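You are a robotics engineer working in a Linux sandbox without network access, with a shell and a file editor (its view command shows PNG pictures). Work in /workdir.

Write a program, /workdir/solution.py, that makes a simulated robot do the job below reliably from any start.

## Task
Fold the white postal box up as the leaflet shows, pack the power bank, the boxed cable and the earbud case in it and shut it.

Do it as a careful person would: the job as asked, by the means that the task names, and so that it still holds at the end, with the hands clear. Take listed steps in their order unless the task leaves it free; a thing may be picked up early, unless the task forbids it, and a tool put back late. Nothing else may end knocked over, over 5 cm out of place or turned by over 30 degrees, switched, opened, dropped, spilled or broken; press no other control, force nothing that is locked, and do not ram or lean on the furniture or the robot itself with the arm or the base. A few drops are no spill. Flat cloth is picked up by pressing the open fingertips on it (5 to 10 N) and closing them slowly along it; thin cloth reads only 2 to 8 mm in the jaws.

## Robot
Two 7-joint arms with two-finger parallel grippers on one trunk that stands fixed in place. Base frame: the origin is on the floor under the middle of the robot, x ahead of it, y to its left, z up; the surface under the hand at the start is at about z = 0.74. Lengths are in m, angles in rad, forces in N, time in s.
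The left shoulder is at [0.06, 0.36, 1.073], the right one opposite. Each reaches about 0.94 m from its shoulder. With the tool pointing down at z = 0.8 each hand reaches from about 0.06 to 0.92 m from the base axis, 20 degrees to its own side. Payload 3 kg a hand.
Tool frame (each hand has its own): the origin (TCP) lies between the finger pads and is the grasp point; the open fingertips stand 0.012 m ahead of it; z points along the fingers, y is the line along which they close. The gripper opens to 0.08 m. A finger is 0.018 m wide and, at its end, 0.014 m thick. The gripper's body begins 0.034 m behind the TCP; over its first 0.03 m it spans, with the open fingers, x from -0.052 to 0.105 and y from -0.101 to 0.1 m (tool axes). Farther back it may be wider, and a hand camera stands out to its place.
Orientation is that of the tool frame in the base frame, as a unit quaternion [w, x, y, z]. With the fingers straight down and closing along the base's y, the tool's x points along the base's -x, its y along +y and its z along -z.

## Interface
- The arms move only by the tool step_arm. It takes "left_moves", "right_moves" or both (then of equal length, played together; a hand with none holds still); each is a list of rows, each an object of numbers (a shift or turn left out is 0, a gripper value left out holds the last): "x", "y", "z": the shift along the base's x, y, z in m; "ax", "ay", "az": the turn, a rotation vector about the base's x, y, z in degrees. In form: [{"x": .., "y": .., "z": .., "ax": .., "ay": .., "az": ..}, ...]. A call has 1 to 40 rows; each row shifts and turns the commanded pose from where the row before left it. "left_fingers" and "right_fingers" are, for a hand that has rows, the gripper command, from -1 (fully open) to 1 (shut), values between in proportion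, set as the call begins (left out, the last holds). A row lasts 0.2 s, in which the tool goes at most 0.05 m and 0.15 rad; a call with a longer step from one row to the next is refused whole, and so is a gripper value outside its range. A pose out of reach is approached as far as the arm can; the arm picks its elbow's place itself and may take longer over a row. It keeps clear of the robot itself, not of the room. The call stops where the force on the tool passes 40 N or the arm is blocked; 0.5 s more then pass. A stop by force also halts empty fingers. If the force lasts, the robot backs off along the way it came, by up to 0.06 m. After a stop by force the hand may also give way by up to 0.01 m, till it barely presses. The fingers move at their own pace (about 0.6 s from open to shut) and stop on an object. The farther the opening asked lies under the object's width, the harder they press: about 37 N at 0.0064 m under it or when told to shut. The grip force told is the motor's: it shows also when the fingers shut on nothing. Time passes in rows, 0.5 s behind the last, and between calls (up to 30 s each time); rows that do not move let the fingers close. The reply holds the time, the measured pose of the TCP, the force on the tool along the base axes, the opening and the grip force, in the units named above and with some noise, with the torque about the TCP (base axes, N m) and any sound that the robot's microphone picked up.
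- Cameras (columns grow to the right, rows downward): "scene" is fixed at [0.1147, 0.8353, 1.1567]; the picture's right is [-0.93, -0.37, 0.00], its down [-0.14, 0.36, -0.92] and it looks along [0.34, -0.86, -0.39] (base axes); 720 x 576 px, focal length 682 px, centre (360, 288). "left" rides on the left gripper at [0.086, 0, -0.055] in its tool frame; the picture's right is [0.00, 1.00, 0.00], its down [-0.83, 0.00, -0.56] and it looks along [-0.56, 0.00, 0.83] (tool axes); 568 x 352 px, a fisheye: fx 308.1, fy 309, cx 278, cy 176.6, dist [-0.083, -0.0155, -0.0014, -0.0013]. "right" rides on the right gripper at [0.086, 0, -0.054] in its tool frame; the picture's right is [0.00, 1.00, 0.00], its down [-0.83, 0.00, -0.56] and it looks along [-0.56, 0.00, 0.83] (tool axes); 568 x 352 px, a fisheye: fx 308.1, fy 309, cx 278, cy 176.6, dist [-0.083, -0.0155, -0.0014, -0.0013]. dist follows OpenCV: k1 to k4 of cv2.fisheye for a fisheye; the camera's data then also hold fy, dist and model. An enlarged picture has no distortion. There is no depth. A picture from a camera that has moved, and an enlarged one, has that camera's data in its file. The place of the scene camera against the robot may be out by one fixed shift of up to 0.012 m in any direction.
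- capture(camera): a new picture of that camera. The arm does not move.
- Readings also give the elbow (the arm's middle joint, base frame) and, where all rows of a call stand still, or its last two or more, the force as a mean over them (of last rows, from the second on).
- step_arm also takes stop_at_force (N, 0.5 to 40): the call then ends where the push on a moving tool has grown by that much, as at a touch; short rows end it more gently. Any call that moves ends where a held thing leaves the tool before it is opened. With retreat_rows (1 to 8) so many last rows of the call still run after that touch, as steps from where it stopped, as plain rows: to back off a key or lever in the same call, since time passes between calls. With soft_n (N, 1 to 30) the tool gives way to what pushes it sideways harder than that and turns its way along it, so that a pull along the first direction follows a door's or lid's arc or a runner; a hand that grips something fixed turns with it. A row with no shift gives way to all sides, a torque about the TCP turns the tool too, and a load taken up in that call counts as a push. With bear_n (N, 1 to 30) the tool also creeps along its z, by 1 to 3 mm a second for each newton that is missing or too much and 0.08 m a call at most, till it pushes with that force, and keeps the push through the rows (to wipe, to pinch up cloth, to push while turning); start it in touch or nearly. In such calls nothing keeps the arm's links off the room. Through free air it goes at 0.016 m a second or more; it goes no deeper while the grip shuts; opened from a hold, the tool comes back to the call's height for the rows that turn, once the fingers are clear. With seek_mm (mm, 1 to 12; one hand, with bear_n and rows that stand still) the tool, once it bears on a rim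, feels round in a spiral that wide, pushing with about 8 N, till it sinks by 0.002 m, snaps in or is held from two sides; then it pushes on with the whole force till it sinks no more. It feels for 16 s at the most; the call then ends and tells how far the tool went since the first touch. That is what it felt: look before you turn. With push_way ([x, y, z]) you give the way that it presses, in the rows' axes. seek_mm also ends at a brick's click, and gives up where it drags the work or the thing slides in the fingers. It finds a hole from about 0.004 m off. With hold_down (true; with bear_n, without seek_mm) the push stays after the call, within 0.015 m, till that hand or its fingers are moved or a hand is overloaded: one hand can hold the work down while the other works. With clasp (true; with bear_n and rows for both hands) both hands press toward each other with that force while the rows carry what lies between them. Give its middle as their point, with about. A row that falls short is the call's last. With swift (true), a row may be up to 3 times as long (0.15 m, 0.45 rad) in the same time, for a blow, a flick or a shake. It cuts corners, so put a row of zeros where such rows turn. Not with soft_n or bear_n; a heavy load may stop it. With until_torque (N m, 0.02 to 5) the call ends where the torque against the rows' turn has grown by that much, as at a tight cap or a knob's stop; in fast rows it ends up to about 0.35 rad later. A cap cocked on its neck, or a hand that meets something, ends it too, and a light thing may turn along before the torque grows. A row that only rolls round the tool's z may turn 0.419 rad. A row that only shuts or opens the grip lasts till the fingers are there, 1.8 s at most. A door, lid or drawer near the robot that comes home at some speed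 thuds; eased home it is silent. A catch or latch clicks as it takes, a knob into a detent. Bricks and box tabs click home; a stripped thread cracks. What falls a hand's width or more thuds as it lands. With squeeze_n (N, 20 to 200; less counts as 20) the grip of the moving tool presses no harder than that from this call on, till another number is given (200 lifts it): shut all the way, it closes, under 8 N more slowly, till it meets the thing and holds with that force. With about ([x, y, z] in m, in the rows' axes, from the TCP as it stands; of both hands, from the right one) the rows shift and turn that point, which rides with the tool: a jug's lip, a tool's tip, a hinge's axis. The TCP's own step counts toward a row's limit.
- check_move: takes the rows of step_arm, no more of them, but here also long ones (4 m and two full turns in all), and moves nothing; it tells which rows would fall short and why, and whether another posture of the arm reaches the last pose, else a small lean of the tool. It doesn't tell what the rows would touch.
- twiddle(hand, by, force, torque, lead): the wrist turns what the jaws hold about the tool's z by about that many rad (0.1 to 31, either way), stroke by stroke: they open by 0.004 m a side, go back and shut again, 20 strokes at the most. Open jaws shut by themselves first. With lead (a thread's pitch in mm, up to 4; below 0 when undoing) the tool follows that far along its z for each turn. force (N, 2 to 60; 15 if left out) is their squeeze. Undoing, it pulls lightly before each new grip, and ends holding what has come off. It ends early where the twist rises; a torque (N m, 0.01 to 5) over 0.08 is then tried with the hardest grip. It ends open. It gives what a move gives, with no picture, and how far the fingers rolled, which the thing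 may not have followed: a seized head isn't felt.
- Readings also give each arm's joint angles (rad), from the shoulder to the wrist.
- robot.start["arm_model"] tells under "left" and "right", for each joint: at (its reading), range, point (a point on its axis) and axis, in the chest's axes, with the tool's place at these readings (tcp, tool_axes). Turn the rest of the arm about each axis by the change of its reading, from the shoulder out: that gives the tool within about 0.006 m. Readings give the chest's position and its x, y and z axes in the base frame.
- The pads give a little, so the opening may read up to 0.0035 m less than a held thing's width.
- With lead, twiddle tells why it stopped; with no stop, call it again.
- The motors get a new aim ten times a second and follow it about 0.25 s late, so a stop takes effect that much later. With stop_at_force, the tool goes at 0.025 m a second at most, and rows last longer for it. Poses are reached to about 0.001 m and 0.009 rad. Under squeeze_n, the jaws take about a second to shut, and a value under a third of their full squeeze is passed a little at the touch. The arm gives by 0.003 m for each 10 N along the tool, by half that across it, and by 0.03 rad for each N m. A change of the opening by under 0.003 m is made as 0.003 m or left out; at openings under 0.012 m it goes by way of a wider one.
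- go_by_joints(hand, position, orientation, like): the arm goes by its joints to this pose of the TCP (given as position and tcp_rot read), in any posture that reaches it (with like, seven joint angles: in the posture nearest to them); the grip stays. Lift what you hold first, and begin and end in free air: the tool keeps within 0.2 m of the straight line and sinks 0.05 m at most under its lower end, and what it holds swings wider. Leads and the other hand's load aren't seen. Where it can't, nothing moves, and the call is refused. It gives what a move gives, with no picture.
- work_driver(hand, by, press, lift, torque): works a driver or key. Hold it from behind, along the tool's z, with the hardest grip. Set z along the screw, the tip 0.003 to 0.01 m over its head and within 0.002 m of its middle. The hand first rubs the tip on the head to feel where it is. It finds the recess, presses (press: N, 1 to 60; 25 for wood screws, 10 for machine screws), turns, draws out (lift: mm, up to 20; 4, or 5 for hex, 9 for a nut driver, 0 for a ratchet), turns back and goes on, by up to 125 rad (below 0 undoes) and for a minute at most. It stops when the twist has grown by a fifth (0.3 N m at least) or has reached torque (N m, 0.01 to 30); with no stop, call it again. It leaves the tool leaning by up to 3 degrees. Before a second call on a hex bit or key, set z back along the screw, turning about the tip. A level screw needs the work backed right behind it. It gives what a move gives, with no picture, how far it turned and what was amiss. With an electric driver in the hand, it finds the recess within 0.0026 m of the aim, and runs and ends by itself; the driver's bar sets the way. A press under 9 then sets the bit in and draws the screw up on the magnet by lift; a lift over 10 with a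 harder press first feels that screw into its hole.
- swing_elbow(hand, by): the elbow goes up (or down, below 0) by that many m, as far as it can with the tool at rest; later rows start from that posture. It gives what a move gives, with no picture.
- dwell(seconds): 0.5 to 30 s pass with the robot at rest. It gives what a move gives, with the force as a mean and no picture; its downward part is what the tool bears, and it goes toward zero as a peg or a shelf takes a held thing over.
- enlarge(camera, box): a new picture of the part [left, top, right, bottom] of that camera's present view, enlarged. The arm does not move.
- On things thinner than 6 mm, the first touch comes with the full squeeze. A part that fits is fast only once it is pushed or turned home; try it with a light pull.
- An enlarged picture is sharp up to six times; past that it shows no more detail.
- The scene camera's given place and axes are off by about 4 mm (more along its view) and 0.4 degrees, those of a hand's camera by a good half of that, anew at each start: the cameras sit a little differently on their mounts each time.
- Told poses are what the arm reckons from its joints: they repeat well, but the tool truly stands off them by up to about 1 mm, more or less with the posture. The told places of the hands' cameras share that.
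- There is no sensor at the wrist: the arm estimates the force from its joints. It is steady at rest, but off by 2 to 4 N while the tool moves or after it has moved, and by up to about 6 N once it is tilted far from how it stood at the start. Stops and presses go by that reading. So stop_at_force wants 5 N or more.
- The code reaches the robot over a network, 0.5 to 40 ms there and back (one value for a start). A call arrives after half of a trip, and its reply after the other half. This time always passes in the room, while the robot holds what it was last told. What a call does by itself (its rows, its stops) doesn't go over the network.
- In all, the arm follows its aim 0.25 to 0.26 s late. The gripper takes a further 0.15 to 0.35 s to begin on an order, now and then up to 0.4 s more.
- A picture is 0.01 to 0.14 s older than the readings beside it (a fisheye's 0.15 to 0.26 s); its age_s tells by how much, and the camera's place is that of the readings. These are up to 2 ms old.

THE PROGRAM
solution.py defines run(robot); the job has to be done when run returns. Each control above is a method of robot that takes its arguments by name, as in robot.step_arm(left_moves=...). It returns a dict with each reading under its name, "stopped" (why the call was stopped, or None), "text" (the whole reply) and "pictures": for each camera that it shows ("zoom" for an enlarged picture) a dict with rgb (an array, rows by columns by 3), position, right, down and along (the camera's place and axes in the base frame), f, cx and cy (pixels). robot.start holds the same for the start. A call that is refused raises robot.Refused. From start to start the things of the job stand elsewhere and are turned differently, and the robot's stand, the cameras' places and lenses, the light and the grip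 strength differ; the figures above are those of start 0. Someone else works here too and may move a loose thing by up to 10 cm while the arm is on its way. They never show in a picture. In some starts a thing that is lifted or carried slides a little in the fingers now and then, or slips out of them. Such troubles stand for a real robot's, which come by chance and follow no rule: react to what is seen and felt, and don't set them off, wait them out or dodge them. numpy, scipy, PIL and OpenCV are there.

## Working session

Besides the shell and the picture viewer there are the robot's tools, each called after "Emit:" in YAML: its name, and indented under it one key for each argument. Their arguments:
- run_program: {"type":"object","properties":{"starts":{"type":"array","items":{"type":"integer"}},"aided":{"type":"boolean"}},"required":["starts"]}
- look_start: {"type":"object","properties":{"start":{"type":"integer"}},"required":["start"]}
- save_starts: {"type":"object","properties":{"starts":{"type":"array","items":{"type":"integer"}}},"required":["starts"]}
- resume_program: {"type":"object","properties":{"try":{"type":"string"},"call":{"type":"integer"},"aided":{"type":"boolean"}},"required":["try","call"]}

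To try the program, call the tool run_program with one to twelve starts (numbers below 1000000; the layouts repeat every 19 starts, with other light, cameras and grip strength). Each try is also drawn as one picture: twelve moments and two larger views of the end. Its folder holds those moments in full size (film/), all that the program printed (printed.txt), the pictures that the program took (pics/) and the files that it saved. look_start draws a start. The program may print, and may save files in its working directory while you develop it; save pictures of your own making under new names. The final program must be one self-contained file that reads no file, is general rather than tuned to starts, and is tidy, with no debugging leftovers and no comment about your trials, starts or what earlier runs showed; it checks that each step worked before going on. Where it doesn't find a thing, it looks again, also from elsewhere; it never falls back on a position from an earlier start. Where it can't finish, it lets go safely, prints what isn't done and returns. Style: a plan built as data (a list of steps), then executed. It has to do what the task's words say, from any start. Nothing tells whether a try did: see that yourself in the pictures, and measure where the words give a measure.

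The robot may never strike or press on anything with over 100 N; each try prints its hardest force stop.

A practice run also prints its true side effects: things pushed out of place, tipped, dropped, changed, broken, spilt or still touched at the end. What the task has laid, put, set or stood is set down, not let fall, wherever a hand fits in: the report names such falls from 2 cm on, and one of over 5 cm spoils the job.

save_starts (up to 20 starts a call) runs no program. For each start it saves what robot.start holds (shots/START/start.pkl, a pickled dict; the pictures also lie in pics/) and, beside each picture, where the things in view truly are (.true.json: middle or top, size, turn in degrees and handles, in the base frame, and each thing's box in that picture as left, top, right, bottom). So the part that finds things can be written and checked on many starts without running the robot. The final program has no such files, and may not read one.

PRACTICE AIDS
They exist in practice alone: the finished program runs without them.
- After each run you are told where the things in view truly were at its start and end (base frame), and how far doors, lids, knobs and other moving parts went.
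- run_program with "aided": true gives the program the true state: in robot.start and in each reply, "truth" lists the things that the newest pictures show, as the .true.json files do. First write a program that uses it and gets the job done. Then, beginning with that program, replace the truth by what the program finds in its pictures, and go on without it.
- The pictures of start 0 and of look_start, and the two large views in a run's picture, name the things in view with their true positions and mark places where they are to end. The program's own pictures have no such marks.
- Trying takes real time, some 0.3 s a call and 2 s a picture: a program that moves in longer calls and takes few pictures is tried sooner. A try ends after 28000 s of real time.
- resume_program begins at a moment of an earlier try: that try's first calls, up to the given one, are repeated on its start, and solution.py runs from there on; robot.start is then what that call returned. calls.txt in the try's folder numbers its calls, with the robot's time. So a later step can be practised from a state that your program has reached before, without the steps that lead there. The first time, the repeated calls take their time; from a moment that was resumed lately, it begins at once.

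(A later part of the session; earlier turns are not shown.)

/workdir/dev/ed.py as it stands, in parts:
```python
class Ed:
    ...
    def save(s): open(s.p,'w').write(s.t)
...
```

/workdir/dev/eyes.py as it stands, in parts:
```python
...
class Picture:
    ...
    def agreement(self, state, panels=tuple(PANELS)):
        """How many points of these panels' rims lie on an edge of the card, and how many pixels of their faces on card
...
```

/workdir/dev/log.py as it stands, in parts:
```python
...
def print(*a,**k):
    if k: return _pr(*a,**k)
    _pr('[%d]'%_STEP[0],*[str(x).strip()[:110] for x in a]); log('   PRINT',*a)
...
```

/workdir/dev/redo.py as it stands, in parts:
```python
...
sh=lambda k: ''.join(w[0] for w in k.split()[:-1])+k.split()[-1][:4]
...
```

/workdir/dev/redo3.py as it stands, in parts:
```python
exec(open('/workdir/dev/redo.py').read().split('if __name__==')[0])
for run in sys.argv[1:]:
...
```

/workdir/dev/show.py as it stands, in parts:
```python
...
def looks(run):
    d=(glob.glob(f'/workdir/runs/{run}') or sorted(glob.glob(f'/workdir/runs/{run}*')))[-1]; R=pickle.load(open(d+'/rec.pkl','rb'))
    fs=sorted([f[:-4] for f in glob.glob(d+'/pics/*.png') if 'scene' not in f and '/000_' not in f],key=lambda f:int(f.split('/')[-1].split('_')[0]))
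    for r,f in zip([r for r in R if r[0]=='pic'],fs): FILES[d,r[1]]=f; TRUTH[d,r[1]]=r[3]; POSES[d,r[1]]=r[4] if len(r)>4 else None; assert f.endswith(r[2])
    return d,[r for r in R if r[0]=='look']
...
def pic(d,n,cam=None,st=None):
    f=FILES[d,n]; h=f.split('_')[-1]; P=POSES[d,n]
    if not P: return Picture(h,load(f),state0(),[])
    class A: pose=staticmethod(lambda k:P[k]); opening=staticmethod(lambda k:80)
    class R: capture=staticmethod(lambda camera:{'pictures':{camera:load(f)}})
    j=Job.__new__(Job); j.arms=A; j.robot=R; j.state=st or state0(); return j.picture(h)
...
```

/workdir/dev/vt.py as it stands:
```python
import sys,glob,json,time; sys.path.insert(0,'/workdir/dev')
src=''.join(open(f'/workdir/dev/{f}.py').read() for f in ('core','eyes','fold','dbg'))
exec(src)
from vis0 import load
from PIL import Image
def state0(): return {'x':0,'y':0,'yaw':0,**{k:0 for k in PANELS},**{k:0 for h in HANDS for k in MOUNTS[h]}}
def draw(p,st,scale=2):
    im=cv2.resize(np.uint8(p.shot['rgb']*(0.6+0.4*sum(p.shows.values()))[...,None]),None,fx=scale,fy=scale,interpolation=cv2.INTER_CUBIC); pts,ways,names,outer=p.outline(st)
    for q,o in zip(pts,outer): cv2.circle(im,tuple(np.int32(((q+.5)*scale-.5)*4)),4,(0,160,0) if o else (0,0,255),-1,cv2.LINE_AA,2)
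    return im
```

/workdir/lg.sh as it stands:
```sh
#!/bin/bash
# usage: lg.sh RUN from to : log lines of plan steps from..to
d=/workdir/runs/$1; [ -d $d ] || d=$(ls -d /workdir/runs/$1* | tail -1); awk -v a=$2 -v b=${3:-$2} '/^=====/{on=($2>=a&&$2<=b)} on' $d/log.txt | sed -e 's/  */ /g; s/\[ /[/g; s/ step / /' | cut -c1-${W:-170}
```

```bash
cd /workdir; W=150 ./lg.sh 122_start10 13 | head -24; cat dev/show.py dev/redo.py
```

```text
===== 13 fold the far back ear in call 351
352 t528 *L [-0.6 249.3 79.6] F[1 -1 1] o80 e43 j0.8 e52 j0.4
353 t529 *L [-0.6 249.4 13.7] F[1 -1 2] o80 e43 j0.8 e50 j0.3
354 t531 *L [-0.5 249.2 5.7] F[-3 2 25] o80 e43 j0.8 e50 j0.3
355 t532 *L [-0.5 249.2 5.8] F[0 0 22] o80 e43 j0.8 e50 j0.3
 LOOK (356, 'left') [0. 1. -0.] fbear=-38/-29 | x 0.5239 y 0.0510 yaw 176.28
 AGREE [408. 34035. 193.]
358 t537 *W [140.2 87.3 80. ] F[0 0 1] o0 L [0.7 248.4 5.8] F[0 0 22] o80 e26 j1.1 e50 j0.3
359 t539 *W [139.4 87.9 9.6] F[0 0 1] o0 d[-1. 0.4 -1.4] L [0.7 248.4 5.7] F[0 0 23] o80 e25 j1.0 e50 j0.3
360 t544 *W [71.6 47.5 10.3] F[0 2 0] o0 L [0.7 248.4 5.8] F[0 0 22] o80 e27 j0.7 e50 j0.3
361 t550 dwel L [0.7 248.4 5.8] F[0 0 22] o80 e27 j0.7 e50 j0.3
362 t552 *W [74.8 103.6 10.3] F[0 0 0] o0 L [0.7 248.4 5.7] F[0 1 23] o80 e21 j1.1 e50 j0.3
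363 t557 *W [-0.8 -134.3 169.5] F[0 1 2] o80 L [0.7 248.4 5.8] F[0 0 22] o80 e35 j0.7 e50 j0.3
 LOOK (364, 'left') [0.6 1.5 0.2] fbear=-18/89 | x 0.5244 y 0.0505 yaw 176.47
 AGREE [392.6 34783. 239. ]
 PRINT the far back ear stands at only -18 degrees
366 t558 *W [-0.9 -134.8 169.6] F[0 0 1] o80 L [-0.7 247.9 5.8] F[0 0 22] o80 e35 j0.7 e50 j0.3
367 t559 *W [-3.4 -174.6 169.3] F[1 1 0] o80 L [-0.7 247.8 5.8] F[0 1 22] o80 e35 j0.7 e50 j0.3
368 t560 *L [-0.7 247.8 5.8] F[0 0 22] o80 e35 j0.7 e50 j0.3
369 t561 *L [-2.2 248.8 74.2] F[1 0 -1] o80 d[-1.4 0.9 -6.5] e35 j0.7 e52 j0.4
370 t562 *L [0.5 287.9 73.7] F[1 0 3] o80 d[-1.3 0.2 -7. ] e35 j0.7 e54 j0.4
371 t563 *L [10.1 317.7 163.3] F[1 -1 1] o80 d[-0.2 1.3 -7.4] e35 j0.7 e56 j0.6
372 t564 go_b *L [10.9 320.3 170.3] F[2 0 1] o80 e35 j0.7 e49 j0.8
373 t566 *W [-17.9 -144.8 170.8] F[1 1 0] o80 e34 j0.7 e49 j0.8
exec(open('/workdir/dev/vt.py').read())
import pickle
def looks(run):
    d=(glob.glob(f'/workdir/runs/{run}') or sorted(glob.glob(f'/workdir/runs/{run}*')))[-1]; R=pickle.load(open(d+'/rec.pkl','rb'))
    fs=sorted([f[:-4] for f in glob.glob(d+'/pics/*.png') if 'scene' not in f and '/000_' not in f],key=lambda f:int(f.split('/')[-1].split('_')[0]))
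    for r,f in zip([r for r in R if r[0]=='pic'],fs): FILES[d,r[1]]=f; TRUTH[d,r[1]]=r[3]; POSES[d,r[1]]=r[4] if len(r)>4 else None; assert f.endswith(r[2])
    return d,[r for r in R if r[0]=='look']
FILES={}; POSES={}; TRUTH={}
def pic(d,n,cam=None,st=None):
    f=FILES[d,n]; h=f.split('_')[-1]; P=POSES[d,n]
    if not P: return Picture(h,load(f),state0(),[])
    class A: pose=staticmethod(lambda k:P[k]); opening=staticmethod(lambda k:80)
    class R: capture=staticmethod(lambda camera:{'pictures':{camera:load(f)}})
    j=Job.__new__(Job); j.arms=A; j.robot=R; j.state=st or state0(); return j.picture(h)
if __name__=='__main__':
    d,L=looks(sys.argv[1]); ims=[]; mode=sys.argv[2]; sc=1.4
    for _,n,cam,moved,before,est,tr in L:
        if str(n) in sys.argv[3:]:
            p=pic(d,n,cam); im=draw(p,est if mode=='e' else {**est,**tr},sc) if mode!='r' else cv2.resize(p.shot['rgb'],None,fx=sc,fy=sc,interpolation=cv2.INTER_CUBIC)
            cv2.putText(im,str(n),(5,20),0,0.7,(255,255,0),2); ims.append(im)
    if len(ims)%2: ims.append(ims[0]*0)
    Image.fromarray(np.vstack([np.hstack(ims[i:i+2]) for i in range(0,len(ims),2)])).save('/workdir/pics/t.png')
src=open('/workdir/dev/show.py').read().replace("__name__=='__main__'","False"); exec(src)
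sh=lambda k: ''.join(w[0] for w in k.split()[:-1])+k.split()[-1][:4]
def cases(runs):
    for run in runs:
        d,L=looks(run)
        for _,n,cam,moved,before,est,tr in L:
            if not isinstance(moved,dict): moved={k:((-60,124) if 'ear' in k.split() else (0,124)) for k in moved}
            if 'x' in tr and before['x']: yield run,n,pic(d,n,cam,before),moved,before,est,tr
def err(st,tr): return np.array([*(-placed(st).local([tr['x'],tr['y'],0])[:2]),(st['yaw']-tr['yaw']+180)%360-180])
if __name__=='__main__':
  for run,n,p,moved,before,est,tr in cases(sys.argv[1:]):
        t0=time.time(); st=measured(before,[p],moved,PLACE)
        print(run,n,err(st,tr),' '.join('%s=%.0f/%.0f'%(sh(k),st[k],tr[k]) for k in PANELS if k in tr and (k in moved or abs(st[k]-tr[k])>4)),p.agreement(st).round())
```

```bash
cd /workdir; python3 dev/show.py 122_start10 r 364; cp pics/t.png pics/t1.png; python3 dev/show.py 122_start10 t 364; python3 - <<'E'
from PIL import Image
a=Image.open('/workdir/pics/t1.png'); b=Image.open('/workdir/pics/t.png'); w,h=a.size
o=Image.new('RGB',(w,h)); o.paste(a.crop((0,0,w//2,h)),(0,0)); o.paste(b.crop((0,0,w//2,h)),(w//2,0)); o.save('/workdir/pics/t.png')
E
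```

```text
(no output)
```

View /workdir/pics/t.png

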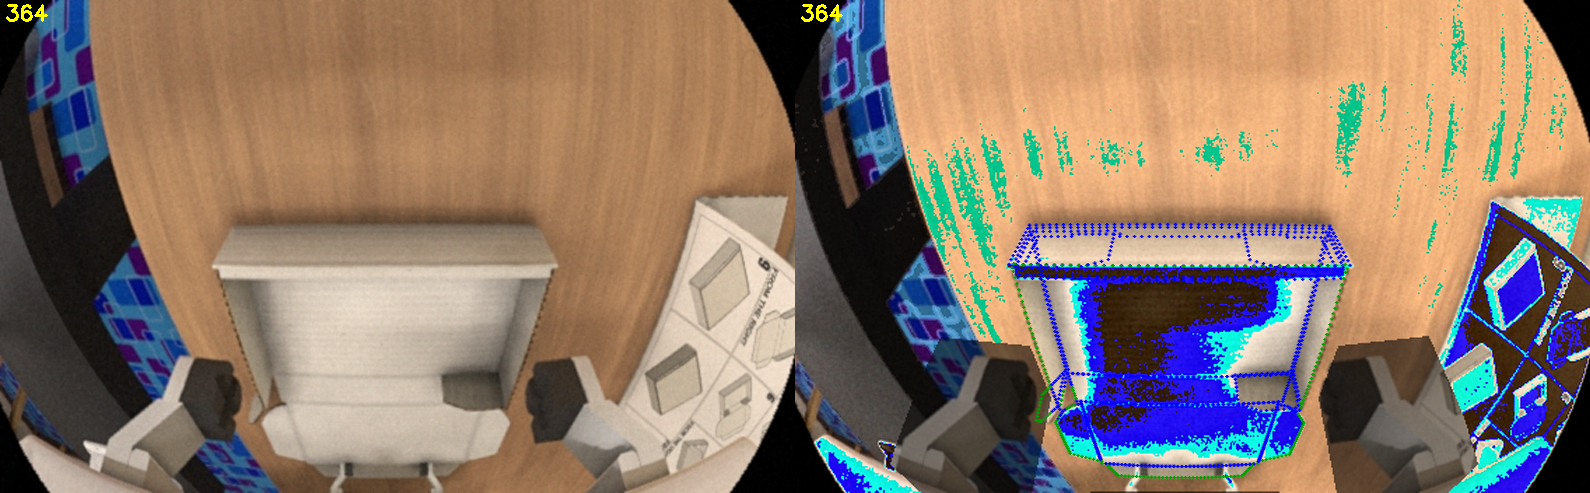

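```bash
cd /workdir; cat > dev/ears.py <<'E'
src=open('/workdir/dev/redo.py').read().replace("__name__=='__main__':\n  for run","False:\n  for run"); exec(src)
for run in sys.argv[1:]:
    d,L=looks(run)
    for _,n,cam,moved,before,est,tr in L:
        ks=[k for k in moved if 'ear' in k.split() and moved[k][1]>100]
        if len(ks)!=1 or len(moved)!=1: continue
        k=ks[0]; p=pic(d,n,cam,before)
        A=np.arange(-60,125,6); G=np.array([p.agreement({**est,k:a}) for a in A]); S=G@(1,.03,-.06); S-=S[np.abs(A-60).argmin()]
        lo=A<40; hi=A>70
        print(run,n,sh(k),'est %.0f true %s'%(est[k],tr.get(k,'?')),'lo %d:%.1f hi %d:%.1f'%(A[lo][S[lo].argmax()],S[lo].max(),A[hi][S[hi].argmax()],S[hi].max()),'-30: %.1f'%S[np.abs(A+30).argmin()])
E
python3 dev/ears.py 122_start10 122_start4 122_start8 122_start9 122_start11 114_start5 114_start1 114_start2 114_start7 108_start0 108_start14 2>&1 | cut -c1-120
```

```text
122_start10 281 ffear est 86 true ? lo 36:-0.4 hi 90:2.8 -30: -106.8
122_start10 289 nfear est 87 true ? lo 36:-0.6 hi 90:7.2 -30: -99.2
122_start10 364 fbear est -18 true 88.8 lo -18:7.8 hi 96:6.9 -30: -7.4
122_start10 404 fbear est -17 true 91.6 lo -18:7.8 hi 96:7.2 -30: -7.6
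122_start10 444 fbear est -18 true 91.6 lo -18:7.9 hi 96:7.5 -30: -7.4
122_start10 484 fbear est -18 true 92.1 lo -18:7.9 hi 96:7.8 -30: -5.9
122_start10 524 fbear est -19 true 92.1 lo -18:7.7 hi 96:7.4 -30: -6.6
122_start4 361 ffear est 92 true ? lo 36:-3.8 hi 90:10.6 -30: -112.3
122_start4 369 nfear est 90 true ? lo 36:0.2 hi 90:7.2 -30: -100.4
122_start4 456 fbear est 86 true 89.3 lo -18:7.0 hi 90:6.9 -30: -6.7
122_start4 464 nbear est 90 true ? lo -18:6.2 hi 90:7.1 -30: -7.3
122_start8 418 ffear est 90 true ? lo 36:-2.1 hi 90:10.9 -30: -109.6
122_start8 426 nfear est 88 true ? lo 36:-1.3 hi 90:11.0 -30: -108.7
122_start8 546 fbear est 86 true 91.0 lo -18:5.3 hi 90:6.3 -30: -7.5
122_start8 554 nbear est 88 true 88.1 lo -18:2.0 hi 90:5.8 -30: -9.4
122_start9 252 ffear est 90 true ? lo 36:-0.7 hi 90:10.1 -30: -106.9
122_start9 260 nfear est 90 true 90.6 lo 36:-2.2 hi 90:8.2 -30: -107.9
122_start9 378 fbear est 94 true ? lo -18:7.1 hi 90:7.3 -30: -6.6
122_start9 386 nbear est 96 true ? lo -18:6.2 hi 96:7.1 -30: -7.8
122_start11 223 ffear est 90 true ? lo 36:-1.4 hi 90:10.9 -30: -105.2
122_start11 231 nfear est 88 true ? lo 36:0.5 hi 90:9.0 -30: -102.3
122_start11 374 fbear est 90 true 90.3 lo -18:5.7 hi 90:7.0 -30: -6.7
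122_start11 382 nbear est 90 true 90.0 lo -18:5.8 hi 90:6.7 -30: -9.1
114_start5 310 ffear est 90 true ? lo 36:-1.0 hi 90:8.2 -30: -109.2
114_start5 318 nfear est 92 true ? lo 36:-1.1 hi 90:9.0 -30: -105.4
114_start5 403 fbear est -16 true 89.9 lo -18:6.7 hi 90:6.8 -30: -6.4
114_start5 443 fbear est -15 true 91.4 lo -18:7.5 hi 96:7.6 -30: -6.0
114_start5 482 fbear est 96 true 91.8 lo -18:6.6 hi 96:7.9 -30: -6.3
114_start5 490 nbear est 86 true 91.6 lo -18:5.4 hi 90:6.2 -30: -8.3
114_start1 197 ffear est 90 true ? lo 36:-3.5 hi 90:11.9 -30: -113.8
114_start1 205 nfear est 90 true ? lo 36:-1.5 hi 90:9.1 -30: -108.9
114_start1 328 fbear est 92 true 90.4 lo -18:5.0 hi 90:7.0 -30: -6.7
114_start1 336 nbear est 86 true 90.0 lo -18:6.1 hi 90:7.0 -30: -8.3
114_start2 452 ffear est 90 true ? lo 36:-1.7 hi 90:14.2 -30: -107.1
114_start2 460 nfear est 86 true ? lo 36:-0.8 hi 90:6.7 -30: -98.7
114_start2 641 fbear est 92 true 91.8 lo -18:5.0 hi 90:7.0 -30: -7.3
114_start2 649 nbear est 92 true ? lo -18:5.9 hi 90:6.7 -30: -8.1
114_start7 197 ffear est 89 true ? lo 36:-1.4 hi 90:5.6 -30: -112.9
114_start7 205 nfear est 87 true ? lo 36:-2.3 hi 90:5.9 -30: -108.3
114_start7 289 fbear est 88 true 89.9 lo -18:5.5 hi 90:6.6 -30: -8.4
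114_start7 297 nbear est 90 true 89.4 lo -18:6.6 hi 90:8.0 -30: -6.2
108_start0 214 ffear est 92 true ? lo 36:-2.3 hi 90:7.8 -30: -112.7
108_start0 222 nfear est 92 true ? lo 36:-1.0 hi 90:4.0 -30: -102.4
108_start0 308 fbear est -17 true 89.4 lo -18:6.7 hi 90:6.9 -30: -6.8
108_start0 348 fbear est 92 true 90.3 lo -18:7.3 hi 90:7.8 -30: -5.8
108_start0 356 nbear est 88 true 91.1 lo -18:5.7 hi 90:6.8 -30: -6.8
108_start14 237 ffear est 92 true 92.6 lo 36:-6.7 hi 96:7.9 -30: -117.1
108_start14 245 nfear est 90 true ? lo 36:-1.8 hi 90:8.3 -30: -105.7
108_start14 484 fbear est 88 true 91.0 lo -18:7.1 hi 90:7.3 -30: -5.6
108_start14 492 nbear est 88 true 88.6 lo -18:6.5 hi 90:6.9 -30: -7.5
```

```bash
cd /workdir; W=170 ./lg.sh 122_start3 7 8 | grep -v AGREE | head -24; echo; W=170 ./lg.sh 122_start9 15 17 | grep -v AGREE | cut -c1-150 | head -60
```

```text
===== 7 raise the elbow at the front call 292
293 t421 *L [-1.2 47.3 78.6] F[0 0 -2] o80 e31 j0.9 e41 j1.0
294 t423 *L [15.7 321.4 169.4] F[-2 1 1] o80 e43 j0.8 e41 j1.0
295 t424 go_b *L [15.4 321.5 170.2] F[-2 0 -2] o80 e43 j0.9 e41 j1.0
296 t425 *W [-21.9 -142.3 169.2] F[1 -1 0] o80 e43 j0.9 e42 j0.9
297 t427 go_b *W [-21. -142.3 169.5] F[-1 0 -1] o80 e43 j0.9 e30 j0.8
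===== 8 fold the far front ear in call 297
298 t428 *W [0.4 -134.2 170.4] F[-2 0 -1] o80 e43 j0.9 e30 j0.8
299 t430 *L [0.4 105.8 79.9] F[-1 0 -1] o80 e34 j0.8 e30 j0.8
300 t431 *L [0.1 105.4 13.8] F[1 1 1] o80 e33 j0.7 e30 j0.8
301 t432 *L [0.2 105.2 3.9] F[-3 3 12] o80 e33 j0.7 e30 j0.8
302 t433 *L [0.3 105.1 3.9] F[-1 1 15] o80 e33 j0.7 e30 j0.8
303 t434 *L [0.4 105.1 3.8] F[-2 2 17] o80 e33 j0.7 e30 j0.8
304 t435 *L [0.4 105.1 3.8] F[0 2 18] o80 e33 j0.7 e30 j0.8
 LOOK (305, 'right') [0.4 0.2 -0. ] fbear=-38/-28 nbear=-38/-29 | x 0.6700 y -0.0523 yaw 4.29
307 t439 L [-0.1 105.6 3.8] F[0 1 18] o80 *W [139.2 -87.7 81. ] F[-1 0 -1] o0 d[-1.2 -0.1 1. ] e33 j0.7 e26 j1.4
308 t440 L [-0. 105.6 3.8] F[0 2 19] o80 *W [138.4 -87.4 69.4] F[0 0 -2] o0 d[-2. 0.1 58.4] e33 j0.7 e26 j1.4
 PRINT the arm stopped: row 1 (row 1: the arm is stretched; short by 0.012 m and 0.0 rad)
309 t440 L [-0. 105.6 3.8] F[0 2 17] o80 *W [138. -87.4 79.2] F[-1 1 0] o0 e33 j0.7 e26 j1.4
310 t441 L [-0. 105.6 3.8] F[0 2 18] o80 *W [135.4 -126.7 79.9] F[-1 1 -2] o0 e33 j0.7 e27 j1.2
311 t442 *L [-0. 105.6 3.8] F[0 2 18] o80 e33 j0.7 e27 j1.2
312 t444 *L [-2.1 106.5 70.9] F[-1 1 -1] o80 d[-2. 0.9 -9.1] e34 j0.8 e27 j1.2
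313 t445 *L [0.8 146.7 70.7] F[-2 1 0] o80 d[-2.2 1.2 -9.3] e36 j0.7 e27 j1.2
314 t447 *L [12. 320.8 161. ] F[-1 1 0] o80 d[-2.2 -0.4 -9. ] e43 j0.8 e27 j1.2

===== 15 make room for the work on the lid call 387
388 t627 *L [-2.7 249.8 170. ] F[-2 2 1] o80 e55 j0.7 e34 j0.6
389 t628 *L [63.3 261.4 169.8] F[-1 2 2] o80 e55 j0.7 e34 j0.6
390 t630 *W [58.2 -396.3 169.9] F[2 1 0] o80 d[-0.1 -2.1 -0.1] e55 j0.7 e44 j0.6
391 t632 go_b *W [58.7 -393.7 170. ] F[1 0 2] o80 e55 j0.7 e34 j0.6
392 t634 *W [17.8 -469.3 149.5] F[1 -1 0] o80 e55 j0.7 e35 j0.5
 ITEM earbud case [-1.9 2.5] -2 doubt 2.6
394 t636 *W [17.4 -470.8 60. ] F[1 0 -1] o80 e55 j0.7 e37 j0.2
 ITEM earbud case [-2.4 2.5] 0 doubt 3.0
396 t637 *W [16.9 -470.9 60. ] F[1 0 -1] o66 e55 j0.7 e37 j0.2
397 t640 *W [17.3 -470.9 6.1] F[1 0 1] o66 e55 j0.7 e38 j-0.0
398 t642 *W [17.3 -470.9 6.1] F[2 0 1] o44 e55 j0.7 e38 j-0.0
399 t643 dwel e55 j0.7 e38 j-0.0
400 t647 *W [237.7 -471.4 33.9] F[0 0 0] o44 e55 j0.7 e38 j0.4
401 t649 *W [238. -471.5 6. ] F[1 0 2] o44 d[0.3 -0.8 2. ] row 7 (right hand): the force on the tool changed by as much as e55 j0.7 e38 j0.4
402 t651 *W [238. -471.4 6. ] F[1 0 2] o51 e55 j0.7 e38 j0.4
403 t652 *W [237.2 -471.7 79.1] F[0 0 -1] o51 e55 j0.7 e38 j0.5
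404 t653 *W [237.8 -471.5 129.8] F[1 0 0] o80 e55 j0.7 e37 j0.6
 ITEM earbud case [-1.9 2. ] 0 doubt 2.6
406 t654 *W [238.4 -471.8 170.1] F[0 -1 0] o80 e55 j0.7 e37 j0.7
407 t656 *W [57.3 -394.2 169.2] F[1 0 0] o80 e55 j0.7 e35 j0.6
408 t657 *L [63.6 261.2 169.8] F[-1 1 2] o80 e55 j0.7 e35 j0.6
409 t657 *W [58. -394.1 169.7] F[1 0 0] o80 e55 j0.7 e35 j0.6
410 t658 go_b *W [58.1 -394.1 169.9] F[2 1 0] o80 e55 j0.7 e34 j0.6
411 t660 *W [18.7 -384.4 150.2] F[2 1 0] o80 e55 j0.7 e34 j0.5
 ITEM boxed cable [-1.7 0.9] 0 doubt 2.2
413 t662 *W [17. -384.9 59.7] F[0 -1 1] o80 e55 j0.7 e35 j0.2
 ITEM boxed cable [-1.5 1.3] 0 doubt 2.2
415 t663 *W [17.4 -384.6 59.7] F[0 -1 1] o66 e55 j0.7 e35 j0.2
416 t666 *W [17.5 -385. 6.2] F[0 0 2] o66 e55 j0.7 e34 j-0.0
417 t668 *W [17.6 -385. 6.2] F[0 0 2] o43 e55 j0.7 e34 j-0.0
418 t669 dwel e55 j0.7 e34 j-0.0
419 t673 *W [256.6 -366.3 33.9] F[0 0 0] o43 e55 j0.7 e35 j0.5
420 t675 *W [256.2 -365.9 5.8] F[0 0 2] o43 d[0.2 -0.2 1.8] row 7 (right hand): the force on the tool changed by as much as e55 j0.7 e35 j0.4
421 t676 *W [256.4 -366.2 5.8] F[0 0 1] o51 e55 j0.7 e35 j0.4
422 t677 *W [256.4 -366.5 79.9] F[2 0 -2] o51 e55 j0.7 e35 j0.6
423 t679 *W [256.2 -366.4 130.2] F[0 -1 -1] o80 e55 j0.7 e35 j0.7
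 ITEM boxed cable [-1.8 2.1] 1 doubt 1.9
425 t680 *W [256.1 -366.9 170.2] F[2 -2 1] o80 e55 j0.7 e35 j0.7
426 t681 *W [58.2 -394.9 169.5] F[2 1 0] o80 e55 j0.7 e34 j0.6
===== 16 lay the box square call 426
427 t684 *L [92.1 62.5 169.7] F[1 2 0] o80 e45 j0.4 e34 j0.6
428 t686 go_b *L [91.6 65.6 169.9] F[-1 2 1] o80 e46 j0.8 e34 j0.6
429 t686 *W [88. -400.4 170.1] F[0 -1 0] o80 e46 j0.8 e34 j0.6
430 t689 go_b *W [88.9 -398.8 169.8] F[1 1 0] o80 e46 j0.8 e36 j0.6
431 t692 *W [-0.2 -135.5 169.6] F[1 -1 0] o80 e46 j0.8 e32 j0.6
 LOOK (432, 'right') [-0.5 1.8 0.2] | x 0.3681 y 0.0650 yaw 0.67
434 t694 *L [0.2 205. 80.5] F[0 1 2] o60 e60 j1.1 e32 j0.6
435 t695 *L [0.1 204.9 13. ] F[0 1 1] o60 e60 j1.0 e32 j0.6
436 t697 *L [0.1 205. 4.1] F[-1 4 12] o60 e59 j1.0 e32 j0.6
437 t706 *L [-1.8 49.1 4.1] F[-1 8 16] o60 e50 j1.2 e32 j0.6
438 t709 *L [-2.1 -2.6 4.1] F[-1 6 11] o60 e46 j1.2 e32 j0.6
 PRINT the arm stopped: row 14 (row 14: the arm would meet the other arm; short by 0.004 m and 0.0 rad)
439 t710 L [-2.1 -2.6 4. ] F[-1 6 11] o60 *W [-0.4 -137. 169.7] F[1 0 0] o80 e46 j1.2 e32 j0.6
440 t710 L [-2.1 -2.6 4. ] F[0 7 10] o60 *W [-0.7 -176.6 169.8] F[1 1 -1] o80 e46 j1.2 e33 j0.6
441 t712 *L [-2.1 -2.7 4.3] F[0 2 0] o67 e46 j1.2 e33 j0.6
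442 t714 *L [-2.1 -2.2 77.1] F[-1 -2 0] o67 d[0. 0.4 -3. ] e47 j1.3 e33 j0.6
443 t715 *L [-2.4 36.7 77.2] F[0 -1 4] o67 d[-0.7 -0.7 -2.9] e51 j1.2 e33 j0.6
444 t716 *L [92.7 65.4 167.5] F[-1 -1 2] o80 d[0.1 -0.2 -2.6] e53 j1.4 e33 j0.6
445 t718 go_b *L [92.4 63.8 170. ] F[-3 1 2] o80 e46 j0.8 e33 j0.6
```

```bash
cd /workdir; W=170 ./lg.sh 122_start9 25 | grep -v AGREE | cut -c1-150 | head -30; cat dev/kin2.py | head -60; cat dev/post.py
```

```text
===== 25 fold the lid's flap up call 600
601 t953 *L [12.7 341.1 153.7] F[-1 1 -1] o80 d[-1.6 1.4 -0.2] W [-11.4 169.7 5.9] F[1 -5 24] o70 e56 j1.3 e44 j1.2
602 t954 *L [12.7 280.6 84.3] F[-1 0 -1] o60 d[-1.7 1. 0.4] W [-11.4 169.7 5.9] F[0 -6 25] o70 e51 j1.1 e44 j1.2
603 t956 *L [13.1 278.2 6.9] F[1 1 0] o60 W [-11.4 169.7 5.9] F[0 -6 26] o70 e49 j1.0 e44 j1.2
604 t961 *L [12.9 216.3 27.9] F[2 5 8] o60 W [-11.4 169.8 5.9] F[0 -7 25] o70 e45 j1.0 e43 j1.2
605 t963 *L [12.8 255.5 25.7] F[1 -3 3] o60 d[-1.6 1.3 0.6] W [-11.4 169.8 5.9] F[0 -7 25] o70 e48 j1.0 e43 j1.2
606 t964 *L [12.5 256.7 81.8] F[1 1 -1] o60 d[-1.9 2.4 0.9] W [-11.4 169.8 5.8] F[1 -6 24] o70 e49 j1.1 e44 j1.2
607 t965 *L [11.8 341.1 81.1] F[-2 0 1] o60 d[-2.6 1.4 0.2] W [-11.4 169.8 5.8] F[1 -7 25] o70 e55 j1.1 e44 j1.2
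608 t967 *W [-5.8 54.8 114.5] F[2 1 0] o80 d[-10. 189.8 -56.2] e55 j1.1 e58 j1.2
 PRINT the arm stopped: row 7 (row 7: the arm would meet the robot's body; short by 0.039 m and 0.0 rad)
609 t968 *W [-5.7 55. 114.5] F[2 1 0] o80 e55 j1.1 e58 j1.2
610 t970 *W [-6.1 15. 114.1] F[1 2 0] o80 e55 j1.1 e38 j0.3
611 t971 *L [12.4 341.2 80.9] F[-2 0 1] o80 e55 j1.1 e38 j0.3
612 t972 *L [12.9 381.4 81.3] F[-2 -1 0] o80 e57 j1.1 e38 j0.3
613 t974 *L [88.5 316.2 171.4] F[-1 1 2] o80 e52 j1.3 e38 j0.3
614 t976 go_b *L [93.5 317.7 169.7] F[-1 2 3] o80 e44 j0.8 e38 j0.3
615 t979 *W [92.7 -147.4 170.1] F[1 0 1] o80 e44 j0.8 e49 j0.4
616 t982 go_b *W [87.3 -147.6 170.2] F[2 0 0] o80 e44 j0.8 e59 j1.0
617 t984 *L [93.3 317.2 351. ] F[-1 1 1] o80 *W [87.4 -147.3 350.2] F[1 0 0] o80 e50 j1.3 e59 j1.4
618 t987 *L [105. 437.1 390.1] F[0 1 3] o80 *W [98.4 -62.6 389.8] F[1 0 -1] o80 e51 j1.4 e48 j1.3
621 t989 *L [44.5 438.3 390.2] F[1 0 0] o80 *W [38.2 -61.9 389.8] F[2 1 -1] o80 e49 j1.7 e47 j1.7
 ITEM earbud case [-5.6 8.5] 0 doubt 6.8
 ITEM earbud case [-0.8 3.3] -2 doubt 2.7
 ITEM earbud case [-6.4 9.2] 9 doubt 7.4
 ITEM earbud case [-2.6 3.9] 0 doubt 1.4
 ITEM power bank [-2. 0.5] -1 doubt 3.4
 ITEM power bank [-7.2 -1.4] -8 doubt 19.3
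 ITEM power bank [-3.1 1. ] -1 doubt 3.9
 ITEM power bank [-2.9 -2.7] 3 doubt 14.4
 ITEM boxed cable [-5.8 4.7] -1 doubt 5.1
import sys,pickle; sys.path.insert(0,'/workdir/dev')
from kin import *
def caps(h,q,s=1,pil=45):
    pts,axs,p,r=fk(h,q); z=r[:,2]; w=pts[4]
    f=axs[4]*np.sign(axs[4]@(w-pts[3])); a6=axs[5]*s
    top=p-0.2104*z; d=r[:,0]*np.cos(np.radians(pil))+r[:,1]*np.sin(np.radians(pil))
    return dict(el=(pts[3]-0.06*axs[3],pts[3]+0.06*axs[3],60),f0=(w-0.31*f,w-0.21*f,60),f1=(w-0.2*f+0.08*a6,w-0.06*f+0.08*a6,25),
      w6=(w-0.01*a6,w+0.07*a6,50),l7=(top-0.06*z,top+0.08*z,40),pil=(top+0.082*z+0.055*d,top+0.082*z+0.065*d,30),br=(w,top,45))
def gaps(ql,qr,sl=1,sr=1,pil=45):
    A=caps('left',ql,sl,pil);B=caps('right',qr,sr,pil)
    return {(a,b):1000*seg(*A[a][:2],*B[b][:2])-A[a][2]-B[b][2] for a in A for b in B}
if __name__=='__main__':
    ev=[(why=='guard' or 'row' in tag,tag,ql,qr) for f in ('039','040') for tag,why,pl,pr,ql,qr in pickle.load(open('/workdir/runs/%s_start5/guard.pkl'%f,'rb'))]
    log=pickle.load(open('/workdir/runs/013_start18/log.pkl','rb'))[1]
    ev+=[(True,'013',l['q']['left'],l['q']['right']) for l in log if any('reach' in e for e in l['extra'])]
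    for sl in (1,-1):
      for sr in (1,-1):
        for pil in (45,135,-45,-135):
            g=[min(gaps(ql,qr,sl,sr,pil).values()) for e,t,ql,qr in ev]
            a=np.array([x for x,e in zip(g,ev) if e[0]]); b=np.array([x for x,e in zip(g,ev) if not e[0]])
            print(sl,sr,pil,np.round(a).astype(int),'free min',np.round(np.sort(b)[:4]))
import re,sys,numpy as np,glob
# per step: min j6 and elbow range of both arms (left,right)
for run in sys.argv[1:]:
    S={}; 
    for line in open(f'/workdir/runs/{run}/log.txt'):
        if line.startswith('====='): st=int(line.split()[1]); continue
        m=re.search(r'e(\d+) j([-\d.]+) e(\d+) j([-\d.]+)\s*$',line)
        if m: S.setdefault(st,[]).append(list(map(float,m.groups())))
    o=[]
    for st,v in S.items():
        v=np.array(v); s=''
        for i,h in ((0,'l'),(2,'r')):
            if v[:,i+1].min()<0.15 or v[:,i].min()<20: s+=' %s(e%d-%d j%.1f)'%(h,v[:,i].min(),v[:,i].max(),v[:,i+1].min())
        if s: o.append('%d%s'%(st,s))
    print(run,'; '.join(o))
```

```bash
cd /workdir; W=150 ./lg.sh 122_start8 2 | grep -v "AGREE\|ITEM" | grep -B7 -A0 "PRINT the arm" | cut -c1-140; for a in "122_start8 4" "122_start9 4" "122_start11 10"; do echo; echo $a; W=150 ./lg.sh $a | grep -v "AGREE\|ITEM" | grep -B5 "PRINT the arm" | cut -c1-130; done
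```

```text
60 t102 *L [0.1 205.7 13.2] F[1 2 0] o60 e41 j0.6 e58 j1.0
61 t104 *L [0.6 205.5 4.8] F[2 3 10] o60 e41 j0.6 e58 j1.0
62 t105 L [0.5 205.5 4.8] F[1 3 11] o60 *W [0.2 -50.1 80.3] F[2 0 -1] o60 e41 j0.6 e45 j0.7
63 t106 L [0.5 205.5 4.7] F[1 3 11] o60 *W [0.1 -50.5 13.6] F[2 0 0] o60 e41 j0.6 e46 j0.6
64 t108 L [0.5 205.5 4.8] F[2 3 10] o60 *W [-0.2 -50.5 4.6] F[0 -2 14] o60 e41 j0.6 e46 j0.6
65 t109 L [0.5 205.5 4.8] F[2 3 11] o60 *W [-0.2 -50.4 4.7] F[0 -1 12] o60 e41 j0.6 e46 j0.6
66 t110 *L [2.6 208.7 4.9] F[0 1 -1] o60 d[-76.3 -104.6 4.3] *W [3.2 -46.2 5.2] F[0 1 0] o60 d[-61.5 -104.2 3.8] row 5 (right hand): the for
 PRINT the arm stopped: stopped in row 5 (right hand): the force on the tool passed its limit at 40 N (the readings are from after the stop)
--
95 t148 *L [-0.1 204.4 13.4] F[-2 1 -1] o60 e38 j0.5 e58 j1.0
96 t150 *L [0.5 204.1 4.5] F[-1 4 12] o60 e38 j0.5 e58 j1.0
97 t151 *L [0.5 204. 4.5] F[-1 2 12] o60 e38 j0.5 e58 j1.0
98 t152 L [0.5 204.1 4.5] F[-1 0 11] o60 *W [0.2 -50.3 80.5] F[0 0 0] o60 e38 j0.5 e45 j0.7
99 t154 L [0.5 204.1 4.5] F[-1 2 12] o60 *W [0.4 -50.6 14.2] F[2 0 -1] o60 e38 j0.5 e45 j0.6
100 t155 L [0.5 204.1 4.5] F[-1 2 12] o60 *W [0.1 -50.6 4.4] F[-1 -1 13] o60 e38 j0.5 e46 j0.6
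101 t156 *L [3.4 208.1 5.1] F[1 2 1] o60 d[-77. -110.1 4.3] *W [3.1 -46.2 4.9] F[2 1 0] o60 d[-63.5 -108.7 4.3] row 5 (right hand): the forc
 PRINT the arm stopped: stopped in row 5 (right hand): the force on the tool passed its limit at 40 N (the readings are from after the stop)
--
130 t193 *L [-0.4 204.9 13.9] F[1 1 -1] o60 e39 j0.5 e58 j1.0
131 t195 *L [0. 204.9 4.7] F[1 3 11] o60 e39 j0.5 e58 j1.0
132 t196 L [0. 204.9 4.7] F[0 1 12] o60 *W [0.6 -50.2 79.9] F[0 2 0] o60 e39 j0.5 e45 j0.7
133 t197 L [0. 204.9 4.7] F[1 4 13] o60 *W [0.4 -50.4 13.9] F[2 0 0] o60 e39 j0.5 e45 j0.6
134 t199 L [0. 204.9 4.7] F[1 3 12] o60 *W [0.4 -50.4 4.7] F[0 -2 14] o60 e39 j0.5 e45 j0.6
135 t200 L [0. 204.9 4.7] F[1 3 12] o60 *W [0.4 -50.5 4.7] F[1 1 11] o60 e39 j0.5 e45 j0.6
136 t204 *L [32.5 250.3 5.1] F[1 2 1] o60 d[-46.3 -66.3 4.5] *W [27. -3.3 4.9] F[1 2 0] o60 d[-38.4 -64.6 3.6] row 19 (right hand): the forc
 PRINT the arm stopped: stopped in row 19 (right hand): the force on the tool passed its limit at 40 N (the readings are from after the stop

122_start8 4
318 t419 L [0.4 28.4 6.3] F[0 3 25] o80 *W [-111.3 -24.1 5.3] F[3 0 2] o80 e43 j0.5 e46 j0.3
319 t420 L [0.4 28.4 6.3] F[-1 3 25] o80 *W [-106.5 -24.3 5.5] F[0 1 2] o80 d[-1.4 -0.2 1.4] e43 j0.5 e46 j0.3
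320 t421 L [0.5 28.4 6.3] F[0 2 24] o80 *W [-106. -24.2 5.5] F[-7 -1 2] o80 e43 j0.5 e46 j0.3
321 t422 L [0.8 28.4 6.3] F[1 2 24] o80 *W [-105.6 -24.3 5.6] F[-9 -1 3] o80 e43 j0.5 e46 j0.3
322 t423 *W [-102.9 -23.9 13.7] F[2 -2 -1] o80 d[-28.4 0.2 -21.2] row 4 (left hand): the force on the tool passed its limit at 40 
 PRINT the arm stopped: stopped in row 4 (left hand): the force on the tool passed its limit at 40 N (the readings are from after 

122_start9 4
151 t216 L [4.2 28.9 5.7] F[1 2 25] o80 *W [-102.9 -25.1 5.3] F[-4 1 5] o79 e32 j-0.2 e36 j0.5
152 t217 L [4.2 28.9 5.7] F[1 2 25] o80 *W [-100.3 -25.1 5.2] F[-6 1 5] o80 e32 j-0.2 e36 j0.5
153 t218 L [4.2 28.9 5.7] F[1 2 25] o80 *W [-99.8 -25.2 5.4] F[-12 1 6] o80 e31 j-0.2 e36 j0.5
154 t219 L [4.3 28.9 5.7] F[2 2 25] o80 *W [-99.6 -25.1 5.5] F[-14 0 6] o80 e31 j-0.2 e36 j0.4
155 t220 *W [-92.8 -26.4 18.9] F[0 1 0] o80 d[-24.6 -2.3 -15.2] row 6 (left hand): the force on the tool passed its limit at 40 e3
 PRINT the arm stopped: stopped in row 6 (left hand): the force on the tool passed its limit at 40 N (the readings are from after 

122_start11 10
256 t402 L [-0.4 45.8 3.4] F[0 2 25] o79 *W [-25.1 -140.9 5.6] F[0 -2 2] o60 d[0.5 -0.4 2.4] e40 j0.9 e18 j0.9
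257 t403 L [-0.4 45.8 3.4] F[0 2 24] o79 *W [-25.1 -140.8 5.3] F[-1 -2 5] o60 e40 j0.9 e18 j0.9
258 t404 L [-0.4 45.8 3.4] F[0 2 24] o79 *W [-25.1 -140.7 5.3] F[-1 -9 7] o60 e40 j0.9 e18 j0.9
259 t405 L [-0.4 45.9 3.4] F[0 2 24] o79 *W [-25.2 -140.2 5.6] F[-1 -16 8] o60 e40 j0.9 e18 j0.9
260 t407 *W [-25. -130.7 25.5] F[3 -1 0] o60 d[0.6 -14.5 -5.7] row 8 (left hand): the force on the tool passed its limit at 40 e40
 PRINT the arm stopped: stopped in row 8 (left hand): the force on the tool passed its limit at 40 N (the readings are from after 
```

```bash
cd /workdir; cat dev/strokes.py; python3 dev/strokes.py 122_start3 122_start4 122_start8 122_start9 122_start10 122_start11 | cut -c1-200
```

```text
import sys,re,glob,numpy as np
for run in sys.argv[1:]:
  for d in sorted(glob.glob(f'/workdir/runs/{run}*')):
    step=None; out={}; prev=None
    for line in open(d+'/log.txt'):
        if line.startswith('====='): step=int(line.split()[1]); prev=None; continue
        if step not in (3,4,10,18,21,24): continue
        hand='W' if step<11 else 'L'
        m=re.search(r'\*%s\[([^]]*)\] F\[([^]]*)\]'%hand,line.replace(hand+' [',hand+'['))
        if m:
            p=np.array(m[1].split(),float); F=np.array(m[2].split(),float)
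            if prev is not None and prev[0][2]<9 and 15<p[2]<50:
                k=0 if step in(3,4,18,21) else 1
                out.setdefault(step,[]).append('%d,%d>%d,%d(%d)'%(abs(prev[1][k]),prev[1][2],abs(F[k]),F[2],F[1-k]))
            prev=p,F
        if 'passed its limit' in line and 'PRINT' in line: out.setdefault(step,[]).append('STOP')
        m=re.search(r'LOOK.*? (fside|nside|iwall|fwing|nwing|lflap)=(\S+)',line)
        if m and out.get(step) and out[step][-1][0]!='=': out[step].append('='+m[2])
    print(d.split('/')[-1],*['| %d: '%k+' '.join(v) for k,v in out.items()])
122_start3 | 3: 9,-1>1,-1(-2) 12,1>4,0(0) =38/33 | 4: 12,5>1,-1(0) 15,4>2,0(0) 10,5>2,0(0) 16,5>4,-2(-2) =38/32 11,6>3,-1(0) 15,7>8,2(-1) =38/32
122_start4 | 3: 9,6>1,1(0) 12,7>1,0(-2) 10,3>1,1(0) 14,5>1,0(0) =2/2 9,3>6,3(-1) =35/30 | 4: 12,7>1,1(0) 13,7>1,1(0) 10,7>1,0(-1) 16,10>1,1(-2) =4/4 9,7>7,4(0) =32/28 | 10: 11,9>0,2(2) 15,12>8,6(1) =2
122_start8 | 3: 12,1>2,-1(-1) 16,1>9,2(-1) =40/32 | 4: 8,7>2,-2(-1) 10,11>2,-1(0) 7,7>1,-1(0) 14,9>0,-2(0) =40/32 STOP =-4/? 8,3>5,1(0) =40/32 | 10: 12,3>18,11(-1) =11/10 13,13>11,6(1) =23/17 | 18: 12
122_start9 | 3: 13,4>1,-1(0) 12,3>1,-1(0) 8,3>7,2(0) =40/31 | 4: 10,6>0,0(-1) 14,6>0,0(1) STOP =40/31 10,3>6,2(1) =40/31 | 10: 15,10>22,11(-1) =11/8 15,10>15,7(-1) =20/16 | 18: 10,6>14,16(2) =25/25 | 
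122_start10 | 3: 10,2>0,1(1) 13,7>0,-1(1) 8,1>1,0(1) 13,2>14,14(-2) =29/26 | 4: 10,7>1,-1(1) 13,5>2,0(0) 12,6>2,0(1) 14,3>3,0(0) =7/4 12,5>8,5(-1) =34/28 | 10: 9,10>17,6(0) =14/6
122_start11 | 3: 13,0>3,-1(-2) 15,1>9,2(1) =37/32 | 4: 10,9>2,0(-3) 11,3>2,1(-3) 7,5>2,1(0) =37/32 | 10: 12,4>2,0(1) 16,8>1,0(3) STOP =2/-1 14,8>0,1(3) 15,8>15,13(-2) =24/19 | 18: 13,5>14,12(2) =22/24
```

```bash
cd /workdir; python3 dev/strokes.py 108_ 111_ 114_ | cut -c1-330; echo; python3 dev/strokes.py 122_start4 122_start8 122_start9 122_start11| sed 's/| 3:.*| 18/| 18/' | cut -c1-300;  diff <(sed -n '/def meet_edge/,/def push_flap/p' dev/fold_v8.py) <(sed -n '/def meet_edge/,/def push_flap/p' dev/fold.py); cat dev/x8.py
```

```text
108_start0 | 3: 15,7>12,15(-4) =34/26 | 4: 15,8>0,0(0) 18,8>22,22(-4) =34/26 | 18: 14,5>24,14(5) =16/18 | 21: 1,10>8,0(4) =-1/1 2,9>4,0(2) 3,12>4,3(8) =35/35
108_start14 | 3: 14,0>1,1(-1) 19,3>0,1(-2) 21,0>1,0(-2) 19,2>12,13(-4) =37/28 | 4: 14,6>18,18(-7) =37/28 | 18: 16,9>26,13(4) =14/15 | 21: 5,9>4,18(24) =19/19
108_start8 | 3: 16,4>16,11(-3) =19/24 | 4: 14,3>17,17(-10) =27/22
108_start9
111_start11 | 3: 17,6>16,12(-6) =31/26 | 4: 12,5>20,18(-7) =31/26 | 10: 16,6>1,-1(3) 18,8>23,11(1) =11/6 16,10>9,6(3) =24/18
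111_start4 | 3: 15,4>15,14(-4) =34/25 | 4: 14,6>20,15(-6) =34/25 | 10: 17,8>2,1(0) 21,7>2,0(0) 21,6>8,3(0) =26/21
111_start8 | 3: 17,2>17,14(-5) =23/25 | 4: 14,10>23,17(-7) =14/19 | 10: 15,7>0,-1(0) 17,8>6,2(1) =29/23
111_start9 | 3: 14,5>16,13(-5) =16/24 | 4: STOP =16/24 STOP =-3/? 16,3>19,18(-7) =16/24 | 10: 17,10>24,15(0) =12/11 17,7>8,4(0) =26/21
114_start1 | 3: 16,4>13,11(-4) =31/25 | 4: 13,6>1,-1(0) 15,6>6,3(-2) =31/25 | 10: 15,7>0,-2(2) 18,6>22,13(-5) =17/12 | 18: 14,2>14,13(3) =24/25 | 21: 14,10>22,13(2) =17/17 | 24: 17,8>4,-3(7) =0/0 16,8>0,2(2) 17,9>6,3(2) =33/33
114_start2 | 3: 14,0>1,1(2) 18,2>1,1(1) 16,1>1,0(0) 16,2>1,0(2) =3/3 13,2>7,3(1) =36/30 | 4: 15,9>0,1(1) 17,8>1,0(1) 17,6>2,2(2) 13,4>1,-1(2) =36/30 14,6>0,-1(2) 19,10>6,3(0) 9,7>4,0(1) =36/30 | 10: 16,7>1,-1(0) 18,12>8,3(2) =24/16 | 18: 13,-1>14,13(-1) =23/24 | 21: 16,9>2,-2(-2) 16,6>2,-1(-3) 19,8>2,-2(-3) 22,10>1,0(-3) =1/2 17
114_start3 | 3: 14,0>11,10(-3) =33/26 | 4: 17,6>1,0(-2) STOP =1/? 17,7>2,0(0) 19,6>3,-2(-1) 15,5>2,-1(-1) 14,4>2,-2(-1) =33/26
114_start5 | 3: 16,9>13,10(-3) =13/25 | 4: STOP =-3/0 STOP =-2/? 13,6>19,13(-5) =13/25 | 10: 18,5>0,-2(0) 22,8>24,16(-2) =13/12 | 18: 15,1>14,14(6) =26/26 | 21: 15,5>23,13(6) =17/17 | 24: 20,10>23,19(-2) =22/23
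114_start7 | 3: 13,0>14,10(-4) =26/24 | 4: 15,5>0,-2(1) 16,5>7,3(0) =33/29 | 10: 16,6>0,-2(-1) 21,10>23,12(-2) =17/10 | 18: 17,4>15,12(2) =25/25 | 21: 16,8>21,10(2) =16/16 | 24: 15,7>0,-2(6) =-0/0 15,4>20,20(-3) =22/22
114_start9 | 3: 17,7>16,12(-6) =17/24 | 4: 15,5>1,0(-1) 15,5>1,0(0) 13,8>1,0(0) 11,6>1,0(-1)

122_start4 | 18: 13,5>15,15(1) =24/25 | 21: 12,7>22,17(1) =19/18 | 24: 13,11>2,0(6) 14,9>3,-2(7) 11,10>3,3(5) 17,9>5,-2(9) =0/0 13,12>1,1(1) 12,11>0,3(3) 7,11>5,5(2) =33/33
122_start8 | 18: 12,2>16,16(5) =26/26 | 21: 11,5>24,18(3) =17/18 | 24: 12,6>4,0(4) 14,13>4,2(6) =12/12
122_start9 | 18: 10,6>14,16(2) =25/25 | 21: 12,7>23,19(3) =19/19 | 24: 10,10>1,1(0) 16,13>23,21(2) =20/22
122_start11 | 18: 13,5>14,12(2) =22/24 | 21: 10,7>22,15(-1) =18/18 | 24: 10,8>1,4(3) 13,8>6,1(4) =33/35
24,26c24,26
<     def lift_flap(self, hand, flap, edges, push):
<         """Pushes the pad against the flap's edge and takes it along `edges` by friction, pushing harder as the crease
<         stiffens. A stroke that slips off leaves the edge a little higher, which gives the next one a better hold."""
---
>     def lift_flap(self, hand, flap, edges):
>         """Pushes the pad against the flap's edge and takes it along `edges` by friction. Pushed too lightly it slips,
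>         and too hard it rides over the edge; either way the edge is left a little higher for the next stroke."""
29,30c29,30
<         for stroke in range(4):
<             inset, free = self.meet_edge(hand, flap, length, push + 2 * stroke)
---
>         for push in (12, 14, 10, 16):
>             inset, free = self.meet_edge(hand, flap, length, push)
33c33
<                 deep, lead = give + min(slope / 3, 5), min(slope / 4, 4)
---
>                 deep, lead = give + min(slope / 5, 6), min(slope / 4, 4)
37c37
<             held = np.linalg.norm(self.arms.force(hand) - free) > 5.5
---
>             held = (self.arms.force(hand) - free) @ flap.outward > 3.5

def truth_of(j,name):
    for cam in ('scene',j.box.lid_hand,j.box.front_hand):
        T={t['name']:t for t in j.robot.r.capture(camera=cam)['truth']}
        for k,t in T.items():
            if 'now' in t and _name(k,j.box.mirror)==name: return t
def snap(j,hand,flap,name,length,free):
    t=truth_of(j,name); a=j.arms; f=a.force(hand)-free
    hinge=(j.box.local(t['pivot'])[:2]-flap.hinge)@flap.out; ang=t['now']; x,z=flap.corner(a.pose(hand))
    tilt=-np.degrees(np.arcsin(a.pose(hand)[1][:,2]@flap.outward))
    return ang,'a%.1f dz%.1f z%.1f pen%.1f F%.0f,%.0f k%.1f|'%(ang,j.box.local(t['pivot'])[2]+length*sin(ang)-z,z,hinge+length*cos(ang)-x,f@flap.outward,f[2],tilt)
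def trial(self,hand,mk,name,length,push):
    t=truth_of(self,name); flap=mk(0); off=(self.box.local(t['pivot'])[:2]-flap.hinge)@flap.out
    flap.hinge=flap.hinge+off*flap.out
    self.go(hand, [flap.pose(length + 6, 20)], jaws={hand: flap.width})
    inset, free = self.meet_edge(hand, flap, length, push)
    o=[snap(self,hand,flap,name,length,free)[1]]
    give = 0.45 * push
    for along, up, slope in [chain([length],[a]) for a in (1,2.5,4,6,8,11)]:
        deep, lead = give + min(slope / 3, 5), min(slope / 4, 4)
        self.go(hand,[flap.pose(along - deep * cos(slope) - lead * sin(slope) + give - inset, up - deep * sin(slope) + lead * cos(slope) - 0.5)],pace=6)
        a,txt=snap(self,hand,flap,name,length,free); o.append(txt)
        if slope>5 and a<2: break
    self.go(hand, [flap.pose(length + 6, 8)], pace=10)
    log('   TRIAL',name,push,'OK' if a>5 else 'SLIP',*o)
    return '%.0f'%a
def series(self,hand,mk,name,length,push):
    for push in CFG['pushes']:
        o=[]
        for k in range(CFG['n']):
            try: o.append(trial(self,hand,mk,name,length,push))
            except Failed as e: o.append('STOP')
        _pr(name,push,*o)
def lift_side(self,side):
    hand, name = self.box.front_hand, SIDES[side] + "side"
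    self.hold(self.box.lid_hand, (0, 28), -90, (0, 20), HOLD)
    mk=lambda _:Flap(self.box, (101.6 * side, -32), (side, 0), 90, 22)
    self.go(hand, [self.in_lane(mk(0).pose(51, SAFE), -120),mk(0).pose(51, SAFE)])
    series(self,hand,mk,name,45,16)
    self.leave(hand, -120)
    if side<0:
        self.let_go(); self.freshen(); self.look(*HANDS)
        hand = self.box.lid_hand
        self.hold(self.box.front_hand, (-12, 170), 0, (-20, 0), HOLD, 70)
        mk=lambda _:Flap(self.box, (20, 264.6), (0, 1), -180, 22, 60)
        self.go(hand, [self.in_lane(mk(0).pose(43, 150), 340),mk(0).pose(43, SAFE)])
        series(self,hand,mk,'lid flap',37,18)
        self.let_go()
Job.lift_side=lift_side
TRIES=2
```

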